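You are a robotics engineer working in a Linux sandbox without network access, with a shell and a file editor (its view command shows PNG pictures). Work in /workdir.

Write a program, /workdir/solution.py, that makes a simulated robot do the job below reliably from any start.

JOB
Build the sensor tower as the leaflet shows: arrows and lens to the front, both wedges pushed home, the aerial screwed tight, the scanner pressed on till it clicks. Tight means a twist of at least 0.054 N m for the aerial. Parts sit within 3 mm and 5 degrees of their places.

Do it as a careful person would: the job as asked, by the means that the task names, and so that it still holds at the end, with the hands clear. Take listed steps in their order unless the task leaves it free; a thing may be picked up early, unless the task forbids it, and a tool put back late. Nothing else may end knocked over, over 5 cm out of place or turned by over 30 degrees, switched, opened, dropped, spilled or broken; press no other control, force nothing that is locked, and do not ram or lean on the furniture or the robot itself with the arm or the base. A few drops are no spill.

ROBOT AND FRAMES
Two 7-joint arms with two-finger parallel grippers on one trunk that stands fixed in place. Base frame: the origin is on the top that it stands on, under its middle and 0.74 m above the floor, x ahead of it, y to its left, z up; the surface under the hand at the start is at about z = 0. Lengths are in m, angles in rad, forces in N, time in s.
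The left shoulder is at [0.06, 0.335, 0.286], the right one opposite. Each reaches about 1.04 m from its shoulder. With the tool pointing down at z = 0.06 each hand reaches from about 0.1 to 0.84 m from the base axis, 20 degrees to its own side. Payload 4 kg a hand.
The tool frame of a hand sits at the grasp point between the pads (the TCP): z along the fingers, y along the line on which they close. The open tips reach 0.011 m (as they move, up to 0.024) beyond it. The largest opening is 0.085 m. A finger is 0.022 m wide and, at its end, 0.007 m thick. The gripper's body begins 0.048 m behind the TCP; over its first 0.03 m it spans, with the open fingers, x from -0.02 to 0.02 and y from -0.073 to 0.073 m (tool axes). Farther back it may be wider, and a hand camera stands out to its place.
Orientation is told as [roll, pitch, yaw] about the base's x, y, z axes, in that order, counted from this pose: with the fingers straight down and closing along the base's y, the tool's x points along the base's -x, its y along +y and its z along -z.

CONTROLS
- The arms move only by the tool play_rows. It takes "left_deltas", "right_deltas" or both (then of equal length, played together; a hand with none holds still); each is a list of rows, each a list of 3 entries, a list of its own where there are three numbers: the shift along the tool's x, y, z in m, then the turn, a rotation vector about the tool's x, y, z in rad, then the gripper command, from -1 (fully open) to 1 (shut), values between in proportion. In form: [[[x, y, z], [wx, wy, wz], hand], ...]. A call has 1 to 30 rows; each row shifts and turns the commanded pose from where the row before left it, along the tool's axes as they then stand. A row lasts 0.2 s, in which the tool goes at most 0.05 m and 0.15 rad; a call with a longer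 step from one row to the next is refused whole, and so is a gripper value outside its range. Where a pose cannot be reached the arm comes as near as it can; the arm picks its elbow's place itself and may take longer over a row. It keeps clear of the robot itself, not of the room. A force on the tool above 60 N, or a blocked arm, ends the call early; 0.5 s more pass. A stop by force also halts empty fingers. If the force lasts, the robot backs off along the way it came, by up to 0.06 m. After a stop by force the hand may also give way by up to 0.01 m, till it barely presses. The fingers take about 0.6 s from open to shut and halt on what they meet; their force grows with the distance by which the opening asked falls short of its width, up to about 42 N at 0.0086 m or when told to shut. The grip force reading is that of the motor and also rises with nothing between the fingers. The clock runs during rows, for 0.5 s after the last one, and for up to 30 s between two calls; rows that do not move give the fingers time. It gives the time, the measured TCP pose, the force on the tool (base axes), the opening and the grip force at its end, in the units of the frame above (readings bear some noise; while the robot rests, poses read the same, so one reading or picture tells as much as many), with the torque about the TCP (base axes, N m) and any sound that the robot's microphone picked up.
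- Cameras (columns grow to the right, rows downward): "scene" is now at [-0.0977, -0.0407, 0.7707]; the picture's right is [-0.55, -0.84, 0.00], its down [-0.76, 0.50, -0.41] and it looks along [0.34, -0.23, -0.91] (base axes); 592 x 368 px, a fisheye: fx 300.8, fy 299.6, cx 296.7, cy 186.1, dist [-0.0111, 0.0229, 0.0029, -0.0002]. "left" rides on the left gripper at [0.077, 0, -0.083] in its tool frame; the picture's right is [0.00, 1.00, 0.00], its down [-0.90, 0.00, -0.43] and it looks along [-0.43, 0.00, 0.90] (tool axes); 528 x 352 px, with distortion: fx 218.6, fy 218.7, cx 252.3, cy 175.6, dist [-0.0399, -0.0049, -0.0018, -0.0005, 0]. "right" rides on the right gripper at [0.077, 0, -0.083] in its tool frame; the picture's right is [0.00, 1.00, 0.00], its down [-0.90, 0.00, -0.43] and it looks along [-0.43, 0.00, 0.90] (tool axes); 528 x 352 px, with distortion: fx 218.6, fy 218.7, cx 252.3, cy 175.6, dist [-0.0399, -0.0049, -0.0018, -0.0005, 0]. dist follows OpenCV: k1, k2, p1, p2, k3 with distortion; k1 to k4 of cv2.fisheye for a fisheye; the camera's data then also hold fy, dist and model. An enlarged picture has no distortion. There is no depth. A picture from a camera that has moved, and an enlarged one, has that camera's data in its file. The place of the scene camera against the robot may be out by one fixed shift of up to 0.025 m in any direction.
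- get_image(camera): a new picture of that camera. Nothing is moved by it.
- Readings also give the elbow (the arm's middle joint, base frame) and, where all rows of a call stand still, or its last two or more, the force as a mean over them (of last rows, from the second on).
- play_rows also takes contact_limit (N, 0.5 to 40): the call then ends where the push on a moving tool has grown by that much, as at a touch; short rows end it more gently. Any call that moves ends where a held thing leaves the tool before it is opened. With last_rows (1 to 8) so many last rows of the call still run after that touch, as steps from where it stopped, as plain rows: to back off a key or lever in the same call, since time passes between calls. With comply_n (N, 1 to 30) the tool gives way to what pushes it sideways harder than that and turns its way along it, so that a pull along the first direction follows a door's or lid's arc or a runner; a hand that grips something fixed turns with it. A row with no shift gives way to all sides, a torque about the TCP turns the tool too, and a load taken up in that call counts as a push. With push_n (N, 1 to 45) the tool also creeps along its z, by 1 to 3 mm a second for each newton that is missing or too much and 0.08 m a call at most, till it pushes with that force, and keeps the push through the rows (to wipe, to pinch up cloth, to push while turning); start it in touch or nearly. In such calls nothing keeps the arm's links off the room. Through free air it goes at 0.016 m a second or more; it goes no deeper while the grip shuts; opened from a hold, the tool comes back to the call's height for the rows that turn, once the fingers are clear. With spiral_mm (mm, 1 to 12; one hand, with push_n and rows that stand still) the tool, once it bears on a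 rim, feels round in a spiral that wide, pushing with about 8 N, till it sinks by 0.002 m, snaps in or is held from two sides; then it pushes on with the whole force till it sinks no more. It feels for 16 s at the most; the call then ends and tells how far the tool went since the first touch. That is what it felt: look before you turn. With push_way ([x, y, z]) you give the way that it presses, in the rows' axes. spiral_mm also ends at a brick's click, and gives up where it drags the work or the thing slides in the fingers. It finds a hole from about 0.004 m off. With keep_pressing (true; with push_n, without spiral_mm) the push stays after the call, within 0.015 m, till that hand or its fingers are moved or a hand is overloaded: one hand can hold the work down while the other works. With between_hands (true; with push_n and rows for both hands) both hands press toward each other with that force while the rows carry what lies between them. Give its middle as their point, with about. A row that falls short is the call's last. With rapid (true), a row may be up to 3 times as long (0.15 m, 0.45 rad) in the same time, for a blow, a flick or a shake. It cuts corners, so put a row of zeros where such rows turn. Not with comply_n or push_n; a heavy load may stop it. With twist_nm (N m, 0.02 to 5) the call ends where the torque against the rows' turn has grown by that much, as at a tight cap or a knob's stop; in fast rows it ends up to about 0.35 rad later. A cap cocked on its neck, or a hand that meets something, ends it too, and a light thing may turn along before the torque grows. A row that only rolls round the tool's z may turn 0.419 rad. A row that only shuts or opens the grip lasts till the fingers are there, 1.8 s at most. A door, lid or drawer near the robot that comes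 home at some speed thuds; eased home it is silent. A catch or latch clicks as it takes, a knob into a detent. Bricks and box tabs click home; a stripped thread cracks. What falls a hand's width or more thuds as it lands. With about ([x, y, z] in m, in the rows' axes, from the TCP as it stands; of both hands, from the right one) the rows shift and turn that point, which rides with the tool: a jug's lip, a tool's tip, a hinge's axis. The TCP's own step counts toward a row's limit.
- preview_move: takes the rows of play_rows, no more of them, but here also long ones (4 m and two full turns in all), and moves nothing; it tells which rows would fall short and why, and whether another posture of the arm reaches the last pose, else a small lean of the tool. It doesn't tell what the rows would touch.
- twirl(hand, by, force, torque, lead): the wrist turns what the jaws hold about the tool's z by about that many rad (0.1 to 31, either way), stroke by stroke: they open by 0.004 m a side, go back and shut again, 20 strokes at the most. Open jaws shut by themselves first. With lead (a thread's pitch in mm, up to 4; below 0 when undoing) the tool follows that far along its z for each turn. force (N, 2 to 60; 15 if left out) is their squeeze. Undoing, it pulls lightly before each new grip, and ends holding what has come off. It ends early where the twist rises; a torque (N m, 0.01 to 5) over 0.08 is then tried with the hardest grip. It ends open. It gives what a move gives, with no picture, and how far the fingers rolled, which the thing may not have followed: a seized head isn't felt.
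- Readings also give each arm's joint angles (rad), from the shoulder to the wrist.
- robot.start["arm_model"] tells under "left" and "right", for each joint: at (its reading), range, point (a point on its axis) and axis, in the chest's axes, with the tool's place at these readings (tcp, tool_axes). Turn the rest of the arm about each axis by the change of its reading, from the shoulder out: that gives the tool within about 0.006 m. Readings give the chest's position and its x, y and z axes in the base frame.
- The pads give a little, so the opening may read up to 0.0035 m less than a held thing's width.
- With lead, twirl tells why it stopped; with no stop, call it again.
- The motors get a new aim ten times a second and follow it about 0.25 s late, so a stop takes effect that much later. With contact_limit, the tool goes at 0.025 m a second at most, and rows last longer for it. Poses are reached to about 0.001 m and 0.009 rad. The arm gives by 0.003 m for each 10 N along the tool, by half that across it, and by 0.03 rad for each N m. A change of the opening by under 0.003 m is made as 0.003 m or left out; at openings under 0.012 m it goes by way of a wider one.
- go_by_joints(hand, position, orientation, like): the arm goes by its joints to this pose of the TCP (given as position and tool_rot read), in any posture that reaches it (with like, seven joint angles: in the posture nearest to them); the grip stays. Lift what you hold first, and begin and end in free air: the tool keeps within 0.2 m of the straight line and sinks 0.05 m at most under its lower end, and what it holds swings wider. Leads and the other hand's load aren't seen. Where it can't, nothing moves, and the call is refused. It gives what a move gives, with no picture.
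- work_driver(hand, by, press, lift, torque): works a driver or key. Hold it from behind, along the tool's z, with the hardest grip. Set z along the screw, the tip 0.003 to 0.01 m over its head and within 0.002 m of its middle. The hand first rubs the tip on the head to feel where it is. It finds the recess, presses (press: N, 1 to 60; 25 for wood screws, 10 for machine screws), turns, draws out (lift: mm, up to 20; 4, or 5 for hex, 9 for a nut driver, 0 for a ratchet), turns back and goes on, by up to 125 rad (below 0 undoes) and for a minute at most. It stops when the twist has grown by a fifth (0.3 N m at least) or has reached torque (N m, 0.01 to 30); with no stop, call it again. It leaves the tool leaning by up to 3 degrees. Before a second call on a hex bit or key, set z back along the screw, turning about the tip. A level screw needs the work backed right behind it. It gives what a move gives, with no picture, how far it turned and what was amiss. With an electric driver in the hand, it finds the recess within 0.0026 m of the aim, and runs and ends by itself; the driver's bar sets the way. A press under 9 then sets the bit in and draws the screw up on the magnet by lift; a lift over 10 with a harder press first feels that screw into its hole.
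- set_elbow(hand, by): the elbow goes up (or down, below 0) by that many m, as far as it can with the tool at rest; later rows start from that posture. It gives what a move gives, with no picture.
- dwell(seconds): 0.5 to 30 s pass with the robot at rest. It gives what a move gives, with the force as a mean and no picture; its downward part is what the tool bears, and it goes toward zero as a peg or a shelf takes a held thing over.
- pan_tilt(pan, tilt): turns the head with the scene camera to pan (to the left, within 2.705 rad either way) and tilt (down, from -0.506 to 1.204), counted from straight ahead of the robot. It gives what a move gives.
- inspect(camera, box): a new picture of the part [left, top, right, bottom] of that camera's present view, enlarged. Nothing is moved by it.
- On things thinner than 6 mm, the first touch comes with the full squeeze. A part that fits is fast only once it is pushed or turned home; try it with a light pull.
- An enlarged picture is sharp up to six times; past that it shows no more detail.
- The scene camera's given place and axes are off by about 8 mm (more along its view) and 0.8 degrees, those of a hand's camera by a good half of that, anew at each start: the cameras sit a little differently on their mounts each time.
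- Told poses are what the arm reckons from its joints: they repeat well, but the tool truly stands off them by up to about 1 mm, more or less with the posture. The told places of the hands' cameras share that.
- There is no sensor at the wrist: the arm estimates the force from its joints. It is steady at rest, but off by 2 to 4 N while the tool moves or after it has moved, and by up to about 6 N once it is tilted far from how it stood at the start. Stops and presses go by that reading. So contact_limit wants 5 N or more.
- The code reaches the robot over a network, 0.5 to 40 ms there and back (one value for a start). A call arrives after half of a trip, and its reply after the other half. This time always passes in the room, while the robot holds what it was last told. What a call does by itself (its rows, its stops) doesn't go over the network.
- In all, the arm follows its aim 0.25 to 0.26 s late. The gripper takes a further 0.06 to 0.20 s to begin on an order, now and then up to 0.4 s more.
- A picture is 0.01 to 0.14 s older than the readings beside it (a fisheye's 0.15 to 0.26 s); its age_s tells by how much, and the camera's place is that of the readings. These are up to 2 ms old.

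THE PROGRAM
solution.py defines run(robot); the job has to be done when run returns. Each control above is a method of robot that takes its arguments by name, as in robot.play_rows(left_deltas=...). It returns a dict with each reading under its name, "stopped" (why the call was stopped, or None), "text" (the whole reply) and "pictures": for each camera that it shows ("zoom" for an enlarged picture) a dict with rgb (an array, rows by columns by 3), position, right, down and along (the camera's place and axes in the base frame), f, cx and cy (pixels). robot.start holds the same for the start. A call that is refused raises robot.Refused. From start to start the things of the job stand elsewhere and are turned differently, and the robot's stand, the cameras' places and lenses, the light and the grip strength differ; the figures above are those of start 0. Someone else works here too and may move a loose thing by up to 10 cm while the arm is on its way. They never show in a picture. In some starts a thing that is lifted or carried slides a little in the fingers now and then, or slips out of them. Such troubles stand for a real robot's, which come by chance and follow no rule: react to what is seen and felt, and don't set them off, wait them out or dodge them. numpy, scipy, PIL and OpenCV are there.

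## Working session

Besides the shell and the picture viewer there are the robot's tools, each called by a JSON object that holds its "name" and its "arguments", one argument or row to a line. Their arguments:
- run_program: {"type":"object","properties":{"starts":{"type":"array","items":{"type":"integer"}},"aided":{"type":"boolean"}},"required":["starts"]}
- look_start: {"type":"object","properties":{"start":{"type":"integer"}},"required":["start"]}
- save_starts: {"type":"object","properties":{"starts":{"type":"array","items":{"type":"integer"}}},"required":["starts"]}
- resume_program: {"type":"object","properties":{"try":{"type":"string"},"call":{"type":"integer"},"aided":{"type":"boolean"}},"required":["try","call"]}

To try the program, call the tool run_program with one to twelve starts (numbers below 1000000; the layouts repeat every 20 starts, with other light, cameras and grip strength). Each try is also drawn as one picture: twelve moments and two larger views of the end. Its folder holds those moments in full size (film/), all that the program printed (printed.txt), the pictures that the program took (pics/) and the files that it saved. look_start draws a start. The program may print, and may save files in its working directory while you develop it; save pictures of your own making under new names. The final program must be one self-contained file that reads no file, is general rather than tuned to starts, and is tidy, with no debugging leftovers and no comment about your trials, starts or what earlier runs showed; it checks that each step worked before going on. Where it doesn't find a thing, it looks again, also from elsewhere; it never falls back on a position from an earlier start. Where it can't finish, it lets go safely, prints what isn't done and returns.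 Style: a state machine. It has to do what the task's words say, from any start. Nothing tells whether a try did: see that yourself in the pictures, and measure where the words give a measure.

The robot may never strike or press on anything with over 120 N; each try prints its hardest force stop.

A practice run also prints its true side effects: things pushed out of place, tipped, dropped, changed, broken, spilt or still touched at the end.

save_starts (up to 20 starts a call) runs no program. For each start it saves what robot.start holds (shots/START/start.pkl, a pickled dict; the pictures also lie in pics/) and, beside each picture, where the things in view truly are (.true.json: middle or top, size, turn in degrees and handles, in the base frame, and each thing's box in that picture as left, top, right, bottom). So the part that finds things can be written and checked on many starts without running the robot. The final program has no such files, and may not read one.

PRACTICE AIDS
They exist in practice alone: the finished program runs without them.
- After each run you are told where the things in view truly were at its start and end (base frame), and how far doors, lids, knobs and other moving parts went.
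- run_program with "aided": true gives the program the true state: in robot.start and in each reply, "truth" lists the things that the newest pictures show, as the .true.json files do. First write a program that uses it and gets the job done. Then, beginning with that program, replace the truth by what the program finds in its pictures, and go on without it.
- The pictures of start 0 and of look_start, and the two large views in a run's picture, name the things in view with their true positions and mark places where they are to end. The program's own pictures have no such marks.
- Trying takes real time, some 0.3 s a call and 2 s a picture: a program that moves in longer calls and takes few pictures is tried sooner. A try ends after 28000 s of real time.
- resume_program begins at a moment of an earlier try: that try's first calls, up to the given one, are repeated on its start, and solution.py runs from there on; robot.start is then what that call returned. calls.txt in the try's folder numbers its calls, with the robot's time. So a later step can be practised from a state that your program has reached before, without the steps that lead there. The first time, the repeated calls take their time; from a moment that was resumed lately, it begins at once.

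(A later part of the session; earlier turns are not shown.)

```bash
cd /workdir && ls && wc -l dev/* && cat build.py && cat ed.py
```

```text
bak
build.py
bx.py
cal0.pkl
dev
ed.py
m.png
m2.png
mont.py
nv.py
o1.txt
o2.txt
off.py
pics
runs
shots
show.py
solution.py
start0
t1.py
t10.py
t11.py
t12.py
t13.py
t2.py
t20.py
t21.py
t22.py
t23.py
t24.py
t25.py
t26.py
t27.py
t28.py
t3.py
t30.py
t31.py
t32.py
t33.py
t34.py
t35.py
t4.py
t5.py
t6.py
t7.py
t8.py
t9.py
tab.py
th.py
   274 dev/a_geom.py
   196 dev/b_parts.py
   316 dev/c_vision.py
   189 dev/d_arm.py
   140 dev/dbg.py
    32 dev/e1.py
    36 dev/e2.py
    46 dev/e3.py
    63 dev/e4.py
     8 dev/e5.py
    43 dev/e6.py
   354 dev/e_world.py
   299 dev/f_sight.py
   452 dev/g_job.py
    14 dev/hdr.py
    42 dev/kin0.py
    56 dev/lib0.py
    29 dev/meas.py
    92 dev/vis1.py
    14 dev/x1.py
    15 dev/x2.py
    34 dev/x3.py
    15 dev/x4.py
  2759 total
import sys,re
mods=['hdr','a_geom','b_parts','c_vision','d_arm','e_world','f_sight','g_job']
src=''.join(open(f'/workdir/dev/{m}.py').read() for m in mods)
if 'final' in sys.argv:
    src=''.join(l for l in src.splitlines(True) if not l.rstrip().endswith('#DBG'))
else:
    dbg=open('/workdir/dev/dbg.py').read()
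    opts=[a for a in sys.argv[1:] if a.startswith('{')]; sys.argv=[a for a in sys.argv if not a.startswith('{')]
    if opts: dbg=dbg.replace('DROPS = {}','DROPS = '+opts[0])
    if len(sys.argv)>2: dbg=dbg.replace('RESUME = None',f'RESUME = ("{sys.argv[1]}", {sys.argv[2]})')
    src+='\n\n'+dbg
open('/workdir/solution.py','w').write(src)
compile(src,'s','exec'); print(len(src.splitlines()),'lines')
def sub(p,*pairs):
    p='/workdir/dev/'+p+'.py'; s=open(p).read()
    for a,b in pairs:
        assert s.count(a)==1,(p,a,s.count(a))
        s=s.replace(a,b)
    open(p,'w').write(s)
```

```bash
cd /workdir && cat dev/hdr.py dev/a_geom.py dev/b_parts.py
```

```text
import collections
import functools
import heapq
import itertools
import math

import cv2
import numpy as np
from scipy import ndimage
from scipy.optimize import least_squares
from scipy.sparse.csgraph import dijkstra
from scipy.spatial.transform import Rotation


# ---------------------------------------------------------------- geometry
# A pose is a 4x4 matrix. Shapes are drawn in mm; everything else is in m.

MM = 0.001
DEG = math.pi / 180
UP = np.array([0.0, 0.0, 1.0])
HERE = np.eye(4)


def pose(at=(0, 0, 0), turn=(0, 0, 0)):
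    """A pose from a place and a rotation vector."""
    return frame(at, cv2.Rodrigues(np.array(turn, float))[0])


def frame(at, axes):
    T = np.eye(4)
    T[:3, :3], T[:3, 3] = axes, at
    return T


def shift(x=0.0, y=0.0, z=0.0):
    return frame((x, y, z), np.eye(3))


def turn(x=0.0, y=0.0, z=0.0):
    return pose(turn=(x, y, z))


def flat(x, y, z, yaw):
    return pose((x, y, z), (0, 0, yaw))


def inv(T):
    return frame(-T[:3, :3].T @ T[:3, 3], T[:3, :3].T)


def apply(T, points):
    return np.asarray(points) @ T[:3, :3].T + T[:3, 3]


def rotvec(T):
    return Rotation.from_matrix(T[:3, :3]).as_rotvec()


def offset(A, B):
    """The shift and the turn from pose A to pose B, in A's axes."""
    D = inv(A) @ B
    return np.r_[D[:3, 3], rotvec(D)]


def moved(T, by):
    """The pose that lies at this offset from T."""
    return T @ pose(by[:3], by[3:])


def apart(A, B):
    """The distance and the angle between two poses."""
    by = offset(A, B)
    return np.linalg.norm(by[:3]), np.linalg.norm(by[3:])


def line(start, goal, step=0.008):
    """Poses from start to goal, at most a step (and three times as many rad) apart."""
    whole = offset(start, goal)
    count = math.ceil(max(np.linalg.norm(whole[:3]), np.linalg.norm(whole[3:]) / 3, 1e-9) / step)
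    return [moved(start, whole * k / count) for k in range(count + 1)]


def yaw_of(T):
    return math.atan2(T[1, 0], T[0, 0])


def levelled(T):
    return flat(*T[:2, 3], 0, yaw_of(T))


def lean_of(T):
    return math.acos(np.clip(T[2, 2], -1, 1))


def wrap(angle):
    return (angle + math.pi) % (2 * math.pi) - math.pi


def unit(v):
    return v / (np.linalg.norm(v, axis=-1, keepdims=True) + 1e-12)


def bare(points):
    """Points as balls of no size."""
    return np.c_[points, np.zeros(len(points))]


def rect(x0, x1, y0, y1, radius=0.0):
    if not radius:
        return [(x0, y0), (x1, y0), (x1, y1), (x0, y1)]
    r = radius
    centres = [(x1 - r, y0 + r), (x1 - r, y1 - r), (x0 + r, y1 - r), (x0 + r, y0 + r)]
    return [(x + r * math.cos(a), y + r * math.sin(a)) for k, (x, y) in enumerate(centres)
            for a in np.linspace(k - 1, k, 5) * math.pi / 2]


def disc(radius, x=0.0, y=0.0, sides=32):
    return [(x + radius * math.sin(a), y + radius * math.cos(a))
            for a in np.arange(sides) * 2 * math.pi / sides]


def mirrored(half):
    """A whole outline from its half at x > 0."""
    return list(half) + [(-x, y) for x, y in reversed(half) if x]


class Prism:
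    """An outline with holes, drawn out along the x, y or z axis; with no depth it is a print.
    With a soft top, the edge round that shows only on the silhouette."""

    AXES = {"z": np.eye(3), "y": np.eye(3)[:, [0, 2, 1]], "x": np.eye(3)[:, [1, 2, 0]]}

    def __init__(self, colour, outline, low, high, axis="z", holes=(), bevel=0.0, soft_top=False):
        self.colour, self.axes, self.bevel, self.soft_top = colour, self.AXES[axis], bevel * MM, soft_top
        self.low, self.high, self.solid = low * MM, high * MM, high > low
        self.rings = []
        for k, ring in enumerate([outline, *holes]):
            anticlockwise = cv2.contourArea(np.float32(ring), True) > 0
            self.rings.append(MM * np.array(ring if anticlockwise == (k == 0) else ring[::-1], float))
        self.starts = np.vstack(self.rings)
        self.ends = np.vstack([np.roll(ring, -1, 0) for ring in self.rings])
        self.box = np.c_[[self.starts.min(0), self.starts.max(0)], [self.low, self.high]]

    def edges(self):
        """Rows of: start, end, the normals of the two faces, bevel, whether it lies in a smooth face."""
        rows = []
        for ring in self.rings:
            run = unit(np.roll(ring, -1, 0) - ring)
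            out = np.c_[run[:, 1], -run[:, 0], np.zeros(len(ring))]
            for i, (a, b) in enumerate(zip(ring, np.roll(ring, -1, 0))):
                if not self.solid:
                    rows.append([*a, self.high, *b, self.high, *UP, *unit(UP + 1e-3 * out[i]), 0, 0])
                    continue
                rows.append([*a, self.high, *b, self.high, *UP, *out[i], self.bevel, self.soft_top])
                rows.append([*a, self.low, *b, self.low, *-UP, *out[i], self.bevel, 0])
                convex = run[i - 1, 0] * run[i, 1] > run[i - 1, 1] * run[i, 0]
                smooth = run[i - 1] @ run[i] > 0.85
                rows.append([*a, self.low, *a, self.high, *out[i - 1], *out[i],
                             self.bevel * (convex and not smooth), smooth])
        rows = np.array(rows, float)
        rows[:, :12] = (rows[:, :12].reshape(-1, 3) @ self.axes.T).reshape(-1, 12)
        return rows

    def skin(self, spacing):
        """Evenly spread rows of a point on the faces and its normal."""
        def spread(a, b):
            n = max(1, round(np.linalg.norm(b - a) / spacing))
            return np.linspace(a, b, 2 * n + 1)[1::2]

        grid = np.array(list(itertools.product(*(spread(*self.box[:, k]) for k in (0, 1)))))
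        caps = [(self.high, UP), (self.low, -UP)][:1 + self.solid]
        rows = [[*p, z, *normal] for p in grid[self.covers(grid)] for z, normal in caps]
        if self.solid:
            run = self.ends - self.starts
            passed = np.cumsum(np.linalg.norm(run, axis=1))
            for s in spread(0.0, passed[-1]):
                k = np.searchsorted(passed, s)
                way = unit(run[k])
                rows += [[*self.ends[k] - way * (passed[k] - s), z, way[1], -way[0], 0]
                         for z in spread(self.low, self.high)]
        return (np.reshape(rows, (-1, 3)) @ self.axes.T).reshape(-1, 6)

    def covers(self, flat_points):
        """Which points of the outline's plane lie in the outline."""
        p, a, b = flat_points[:, None], self.starts, self.ends
        spans = (a[:, 1] > p[..., 1]) != (b[:, 1] > p[..., 1])
        x = a[:, 0] + (p[..., 1] - a[:, 1]) * (b[:, 0] - a[:, 0]) / (b[:, 1] - a[:, 1] + 1e-15)
        return (spans & (p[..., 0] < x)).sum(1) % 2 == 1

    def distance(self, points, radii):
        """How far these balls are from the prism; below 0 where they reach into it."""
        p = points @ self.axes
        beyond = np.maximum(self.box[0] - p, p - self.box[1])
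        gap = np.linalg.norm(np.maximum(beyond, 0), axis=1) - radii
        near = np.flatnonzero(gap < 0.03)
        if len(near):
            run, to = self.ends - self.starts, p[near, None, :2] - self.starts
            along = np.clip((to * run).sum(2) / (run * run).sum(1), 0, 1)
            side = np.linalg.norm(to - along[..., None] * run, axis=2).min(1)
            both = np.c_[np.where(self.covers(p[near, :2]), -side, side), beyond[near, 2]]
            gap[near] = np.linalg.norm(np.maximum(both, 0), axis=1) + np.minimum(both.max(1), 0) - radii[near]
        return gap

    def blocks(self, points, eye):
        """Which lines of sight from the points to the eye pass through this prism."""
        def side(origin, way, q):
            return way[..., 0] * (q[..., 1] - origin[..., 1]) - way[..., 1] * (q[..., 0] - origin[..., 0])

        hit = np.zeros(len(points), bool)
        p = points @ self.axes
        sight = eye @ self.axes - p
        t = (self.box[:, None] - p) / np.where(np.abs(sight) < 1e-9, 1e-9, sight)
        enter, leave = np.maximum(t.min(0).max(1), 0), np.minimum(t.max(0).min(1), 1)
        near = np.flatnonzero(enter <= leave)
        if len(near):
            u, v = ((p[near, :2] + sight[near, :2] * at[near, None])[:, None] for at in (enter, leave))
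            a, b = self.starts, self.ends
            crosses = (side(a, b - a, u) * side(a, b - a, v) < 0) & (side(u, v - u, a) * side(u, v - u, b) < 0)
            hit[near] = crosses.any(1) | self.covers((u + v)[:, 0] / 2)
        return hit


class Shape:
    """A thing made of prisms; the first one gives its main colour."""

    def __init__(self, *prisms):
        self.prisms, self.colour = prisms, prisms[0].colour
        rows = np.vstack([prism.edges() for prism in prisms])
        self.a, self.b, self.n1, self.n2 = (rows[:, k:k + 3] for k in (0, 3, 6, 9))
        self.bevel, self.smooth = rows[:, 12], rows[:, 13] > 0
        self.box = np.array([np.minimum(self.a, self.b).min(0), np.maximum(self.a, self.b).max(0)])
        self.middle, self.radius = self.box.mean(0), np.linalg.norm(np.ptp(self.box, axis=0)) / 2
        self.corners = np.array(list(itertools.product(*self.box.T)))

    def skin(self):
        """Points spread over the faces, their normals and their colours."""
        rows = [prism.skin(min(self.radius / 7, np.ptp(prism.box, axis=0).max() / (5 if prism.solid else 12)))
                for prism in self.prisms]
        colours = np.concatenate([[prism.colour] * len(r) for prism, r in zip(self.prisms, rows)])
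        return *np.hsplit(np.vstack(rows), 2), colours

    def cloud(self):
        """Points that cover the faces densely."""
        return np.vstack([prism.skin(2 * MM)[:, :3] for prism in self.prisms])

    def wire(self):
        """Points on the edges, one in each cell of a 6 mm grid."""
        edge, part = self.along_edges(4 * MM)
        points = np.vstack([self.a, self.a[edge] + (self.b - self.a)[edge] * part[:, None]])
        return points[np.unique(np.round(points / (6 * MM)), axis=0, return_index=True)[1]]

    def distance(self, points, radii):
        return np.min([prism.distance(points, radii) for prism in self.prisms if prism.solid], axis=0)

    def blocks(self, points, eye):
        return np.any([prism.blocks(points, eye) for prism in self.prisms], axis=0)

    def along_edges(self, spacing):
        """Evenly spread places on the edges, as edge numbers and fractions."""
        counts = np.maximum(1, np.round(np.linalg.norm(self.b - self.a, axis=1) / spacing)).astype(int)
        edge = np.repeat(np.arange(len(counts)), counts)
        return edge, (np.arange(len(edge)) - (np.cumsum(counts) - counts)[edge] + 0.5) / counts[edge]

    def outline(self, spacing, eye):
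        """Points on the edges that show from the eye, the edges' directions, the ways out of the thing,
        and which points lie on the silhouette."""
        edge, part = self.along_edges(spacing)
        run = self.b[edge] - self.a[edge]
        length = np.linalg.norm(run, axis=1)
        point, run = self.a[edge] + run * part[:, None], unit(run)
        n1, n2, sight = self.n1[edge], self.n2[edge], unit(eye - point)
        face1, face2 = (n1 * sight).sum(1) > 0, (n2 * sight).sum(1) > 0
        rim = face1 != face2
        mid, across = unit(n1 + n2), unit(np.cross(run, sight))
        across *= np.where((across * np.where(rim[:, None], mid, n2 - n1)).sum(1) < 0, -1, 1)[:, None]
        inset = mid / (mid * n1).sum(1, keepdims=True)
        rounded = point + self.bevel[edge, None] * (np.where(rim[:, None], across, mid) - inset)
        sparse = np.diff(np.floor(np.cumsum(np.minimum(length / spacing, 1))), prepend=0) > 0
        shows = np.where(self.smooth[edge], rim, face1 | face2) & sparse
        shows[shows] = ~self.blocks((point + 0.25 * MM * (mid + sight))[shows], eye)
        return rounded[shows], run[shows], across[shows], rim[shows]


def block(x0, x1, y0, y1, z0, z1, colour="grey"):
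    return Prism(colour, rect(x0, x1, y0, y1), z0, z1)


# ---------------------------------------------------------------- the kit
# Each shape has its foot at z = 0 and its front towards -y.

BASE = Shape(
    Prism("blue", rect(-95, 95, -85, 85, 10), 4, 16.6, bevel=0.3,
          holes=[rect(x - 6.9, x + 6.9, y - 12.75, y + 12.75) for x in (-45, 45) for y in (-21.1, 21.1)]),
    Prism("black", rect(-25.6, 25.6, -18.6, 18.6), 16.6, 21.7, holes=[rect(-22.6, 22.6, -15.6, 15.6)]),
    Prism("cream", mirrored([(0, -82), (9, -70), (3.2, -70), (3.2, -60)]), 16.65, 16.65))
GYRO = Shape(
    Prism("red", rect(-22, 22, -15, 15), 0, 22, bevel=1.0),
    Prism("white", mirrored([(0, -11), (9, 2), (3.1, 2), (3.1, 11.3)]), 22.05, 22.05))
WALL = Shape(Prism("blue", mirrored(
    [(9.1, 12), (9.1, 1.5), (10.6, 0), (31.4, 0), (32.9, 1.5), (32.9, 12), (64, 12), (64, 82), (53.1, 82),
     (51.9, 80.8), (51.9, 46.5), (38.1, 46.5), (38.1, 80.8), (36.9, 82), (17.9, 82), (17.9, 114.7),
     (15.9, 116.7)]), -6.3, 6.3, "y", holes=[rect(-7, 7, 93.8, 104.5)], bevel=0.3))
PANEL_HALF = [(36.9, 0), (38.1, 1.2), (38.1, 35.5), (51.9, 35.5), (51.9, 1.2), (53.1, 0), (64, 0), (64, 69.9)]
REAR = Shape(Prism("blue", mirrored(PANEL_HALF), -6.3, 6.3, "y", holes=[rect(-22, 22, 40, 56.2, 3)], bevel=0.3))
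FRONT = Shape(Prism("blue", mirrored(PANEL_HALF + [(14.8, 69.9), (13.6, 68.7), (13.6, 39.7)]), -6.3, 6.3, "y",
                    bevel=0.3))
CAMERA = Shape(
    Prism("grey", mirrored([(19.8, -13), (19.8, -0.7), (13.1, -0.7), (13.1, 13.05), (19.8, 13.05), (19.8, 18)]),
          0, 28.6, bevel=0.8),
    Prism("black", disc(8, 0, 11.5, 24), -18, -13, "y", bevel=0.8))
ROOF = Shape(
    Prism("blue", rect(-80, 80, -62, 62, 8), 0, 12.6, bevel=0.3,
          holes=[rect(x - 6.95, x + 6.95, -18.65, 18.65) for x in (-45, 45)]),
    Prism("black", disc(15.15), 12.6, 24, bevel=1.2),
    Prism("brass", disc(5.85, 56, 46, 6), 12.6, 16),
    Prism("brass", disc(3, 56, 46, 16), 16, 24.6, bevel=1.0))
WEDGE = Shape(Prism("yellow", [(18, 0), (18, 26), (4.1, 26), (4.1, 9.8), (-8.9, 9.8), (-18, 6), (-18, 1.5), (-16, 0)],
                    -6.3, 6.3, "y", bevel=0.8))
AERIAL = Shape(
    *(Prism("black", disc(radius, sides=24), low, high, soft_top=True)
      for radius, low, high in ((5.7, 13, 28), (5.25, 26, 43.5), (3.9, 41, 64), (3.55, 62, 84), (2.1, 82, 85.5))),
    Prism("brass", disc(6.7, sides=24), 0, 13, bevel=0.5, soft_top=True))
SCANNER = Shape(
    Prism("black", disc(27), 0, 22.2, holes=[disc(15.4)]),
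    Prism("black", disc(24.3), 22.2, 46.5, bevel=3.0),
    Prism("orange", disc(24.6), 24.1, 27.2))
HOLDER = Shape(
    block(-90, 90, -100, 100, 0, 12, "wood"),
    *(block(-51, 21, y + side - 4, y + side + 4, 12, 34, "wood") for y in (-75, -25, 25, 75) for side in (-11, 11)))
LEAFLET = Shape(Prism("white", [(-96.5, 0), (96.5, 0), (96.5, 3), (45, 265), (42, 265)], -210, 210, "x"))
TABLE = Shape(Prism("table", rect(-400, 400, -600, 600), 0, 0))
MARKS = {BASE: Shape(BASE.prisms[2]), GYRO: Shape(GYRO.prisms[1]), ROOF: Shape(*ROOF.prisms[2:])}  # tell the way round


# The gripper, in the tool frame. The balls (x, y, z, radius) go round its body, its cameras and the wrist.
FULL_GAP = 0.085
PALM = Shape(block(-21, 21, -32, 32, -78, -56))
DOWN = frame((0, 0, 0), np.diag([-1.0, 1.0, -1.0]))
HAND_BALLS = MM * np.array(
    [(0, y, -68, 21) for y in (-20, 0, 20)] + [(0, 0, z, 41) for z in (-112, -135)]
    + [(0, 0, z, 46) for z in range(-160, -300, -27)] + [(82, y, -98, 23) for y in (-8, 8)]
    + [(50, 0, -105, 20), (-42, 0, -100, 23)] + [(62, y, -154, 24) for y in (-28, 0, 28)], float)


def protrusion(gap):
    """How far the fingertips reach beyond the TCP at this opening."""
    return math.sqrt(0.05715 ** 2 - (gap / 2 - 0.0055) ** 2) - 0.0325


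@functools.lru_cache(None)
def fingers(gap_mm):
    """Both fingers at this opening."""
    y, tip, shut = gap_mm / 2, protrusion(gap_mm * MM) / MM, 1 - gap_mm * MM / FULL_GAP
    knuckle = [(y + 2, tip - 37.5), (y + 14, tip - 37.5), (y + 31, tip - 47), (69 - 8 * shut, 26 * shut - 86),
               (64 - 6 * shut, 22 * shut - 94), (8, -90), (8, -72)]
    outlines = [(rect(y, y + 7, tip - 37.5, tip), 11), (rect(y + 7, y + 13, tip - 37.5, tip - 6.5), 7.5),
                (knuckle, 18), (knuckle, 6)]
    return Shape(*(Prism("black", [(side * a, b) for a, b in outline], -half, half, "x")
                   for outline, half in outlines for side in (-1, 1)))


class Grip:
    """A way to hold a part: the middle of the pads' touch, the width between them, how far the fingertips
    go beyond that middle (all in mm), and the tool's axes."""

    def __init__(self, at, width, depth, axes, cost):
        self.touch, self.width, self.cost = np.array(at) * MM, width * MM, cost
        self.T = shift(*self.touch) @ axes @ shift(z=depth * MM - protrusion(self.width))


def from_above(at, width, depth, yaws=(0, 180), leans=(0, 12, -12, 24, -24, 36, -36), cost=0.0):
    return [Grip(at, width, depth, turn(z=yaw * DEG) @ turn(y=lean * DEG) @ DOWN, cost)
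            for yaw in yaws for lean in leans]


def resting(shape, up):
    """The pose of a shape that lies on z = 0 with its middle over the origin and this side of it up."""
    R = frame((0, 0, 0), Rotation.align_vectors([UP], [up])[0].as_matrix())
    return shift(*-apply(R, shape.middle)[:2], -apply(R, shape.a)[:, 2].min()) @ R


def steep(tool):
    """Whether a hand at this pose leans too far to work over the table."""
    return tool[2, 2] > -math.cos(62 * DEG)


ROUND = range(0, 360, 15)
SIDES = [(0, 1, 0), (0, -1, 0), (1, 0, 0), (-1, 0, 0)]


class Kind:
    """What is the same for all parts of one kind.

    grips: those it can be built in with; clamps: the places, widths and axes of further ones, to turn it over;
    entries: the distances (mm) from its seat at which it meets what takes it; way: its way in;
    stop: the distance (mm) from its seat at which it is still to be made fast;
    turns: the yaws at which it looks the same; sides: those that may be up when it is laid down."""

    def __init__(self, shape, grips, clamps, entries, way=(0, 0, -1), stop=0, turns=(0,), sides=SIDES):
        self.shape, self.grips, self.clamps, self.stop = shape, grips, clamps, stop * MM
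        self.entries, self.way = np.array(entries) * MM, np.array(way, float)
        self.turns, self.round = [turn(z=yaw * DEG) for yaw in turns], len(turns) > 2
        self.rests = [resting(shape, up) for up in [UP, *sides]]
        self.lies = self.rests + [resting(shape, up) for up in [*SIDES, -UP]]

    def deepest(self, at, width, axes):
        """The deepest grip with these axes that keeps the hand off the part and the table, if it has enough hold."""
        hand = np.vstack([HAND_BALLS, bare(fingers(round(width) + 6).wire)])
        for depth in range(10, -14, -1):
            grip = Grip(at, width, depth, axes, 0.3)
            if (all(steep(T @ grip.T) or apply(T @ grip.T, fingers(round(width)).wire)[:, 2].min() > 1.5 * MM
                    for T in self.lies)
                    and self.shape.distance(apply(grip.T, hand[:, :3]), hand[:, 3]).min() > 1.5 * MM):
                pad = MM * np.mgrid[-10:11:2, 0:1, -35:0:2].reshape(3, -1).T + (0, 0, protrusion(grip.width))
                gaps = [self.shape.distance(apply(grip.T, pad + (0, y, 0)), np.zeros(len(pad)))
                        for y in (-grip.width / 2, grip.width / 2)]
                area = 4 * np.sum(np.max(gaps, axis=0) < 0.8 * MM)
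                grip.cost += 50 / (area + 1)
                return grip if area > 45 and np.min(gaps) > -0.5 * MM else None
        return None

    def all_grips(self):
        """The grips to build it in with, and those on its clamps from every side."""
        onto = {"x": turn(z=90 * DEG), "y": HERE, "z": turn(x=90 * DEG)}
        found = []
        for (at, width, axis), lean, flip in itertools.product(self.clamps, ROUND, (0, 180)):
            axes = onto[axis] @ turn(y=lean * DEG) @ turn(z=flip * DEG) @ DOWN
            grips = filter(None, (self.deepest(at + aside * axes[:3, 0], width, axes) for aside in (0, 5, -5)))
            found += sorted(grips, key=lambda grip: grip.cost + 10 * np.linalg.norm(grip.touch - MM * np.array(at)))[:1]
        return self.grips + found


PANEL_CLAMPS = [((x, 0, 53), 12.6, "y") for x in (-48, 48)] + [((x, 0, 35), 70, "z") for x in (-25, 25)]
KINDS = {
    "gyro": Kind(
        GYRO, from_above((0, 0, 16), 30, 6.5) + from_above((0, 0, 16), 44, 6.5, (90, 270)),
        [((0, 0, 11), width, axis) for width, axis in zip((44, 30, 22), "xyz")], [5.1]),
    "wall": Kind(
        WALL, from_above((0, 0, 107), 12.6, 14),
        [((0, 0, 93), 35.8, "x")] + [((x, 0, 47), 70, "z") for x in (-58, 58)]
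        + [((x, 0, 30), 12.6, "y") for x in (-50, 50)], [12], turns=(0, 180)),
    "rear panel": Kind(
        REAR, from_above((0, 0, 60), 12.6, 18), PANEL_CLAMPS + [((0, 0, 35), 70, "z")], [70, 34.5], turns=(0, 180)),
    "front panel": Kind(
        FRONT, from_above((0, 0, 33), 12.6, 7.5, leans=[0])
        + from_above((22, 0, 58), 12.6, 11, cost=0.7) + from_above((-22, 0, 58), 12.6, 11, cost=0.7),
        PANEL_CLAMPS, [70, 34.5], turns=(0, 180)),
    "camera": Kind(
        CAMERA, from_above((0, 2.5, 25), 31, 4), [((0, -3, 14.3), 39.6, "x"), ((0, 2, 14.3), 28.6, "z")], [30],
        sides=SIDES[1:]),
    "roof": Kind(ROOF, from_above((0, 0, 19), 30.3, 5, ROUND, [0]), [], [35], sides=[]),
    "wedge": Kind(
        WEDGE, from_above((16.5, 0, 16), 12.6, 9),
        [((10, 0, 11), 12.6, "y"), ((11, 0, 13), 26, "z"), ((11, 0, 22), 13.9, "x")],
        [22.1], way=(-1, 0, 0), stop=15, sides=SIDES[:2] + SIDES[3:]),
    "aerial": Kind(
        AERIAL, from_above((0, 0, 32), 11.6, 7, [0], [0]), [((0, 0, 19), 11.6, "y")],
        [8.6, 4], stop=4, turns=ROUND, sides=[(1, 0, 0.04)]),
    "scanner": Kind(
        SCANNER, from_above((0, 0, 37), 48.6, 8), [((0, 0, 15), 54, "y")],
        [11.5], stop=2, turns=ROUND, sides=[(1, 0, 0), (0, 0, -1)]),
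}

PINCHES = from_above((4.7, 0, 17.5), 26.5, 5.5, (90, 270), (0, 15, -15))  # on a wedge's head and the tab before it

# The leaflet's steps in their order: name, kind, place on the base, what takes it, place on the holder.
WALLS = ["left wall", "right wall"]
STEPS = [
    ("gyro module", "gyro", shift(z=0.0166), ["base"], None),
    ("left wall", "wall", flat(-0.045, 0, 0.0046, 90 * DEG), ["base"], shift(-0.015, 0.075, 0.012)),
    ("right wall", "wall", flat(0.045, 0, 0.0046, 90 * DEG), ["base"], shift(-0.015, 0.025, 0.012)),
    ("rear panel", "rear panel", shift(0, 0.045, 0.0166), WALLS, shift(-0.015, -0.025, 0.012)),
    ("front panel", "front panel", shift(0, -0.045, 0.0166), WALLS, shift(-0.015, -0.075, 0.012)),
    ("camera", "camera", shift(0, -0.0512, 0.0564), ["front panel"], None),
    ("roof", "roof", shift(z=0.0866), WALLS, None),
    ("left wedge", "wedge", flat(-0.0472, 0, 0.0992, 180 * DEG), ["left wall"], None),
    ("right wedge", "wedge", flat(0.0472, 0, 0.0992, 0), ["right wall"], None),
    ("aerial", "aerial", shift(0.056, 0.046, 0.1026), ["roof"], shift(0.077, 0.05, 0.012)),
    ("scanner", "scanner", shift(z=0.0992), ["roof"], None),
]
```

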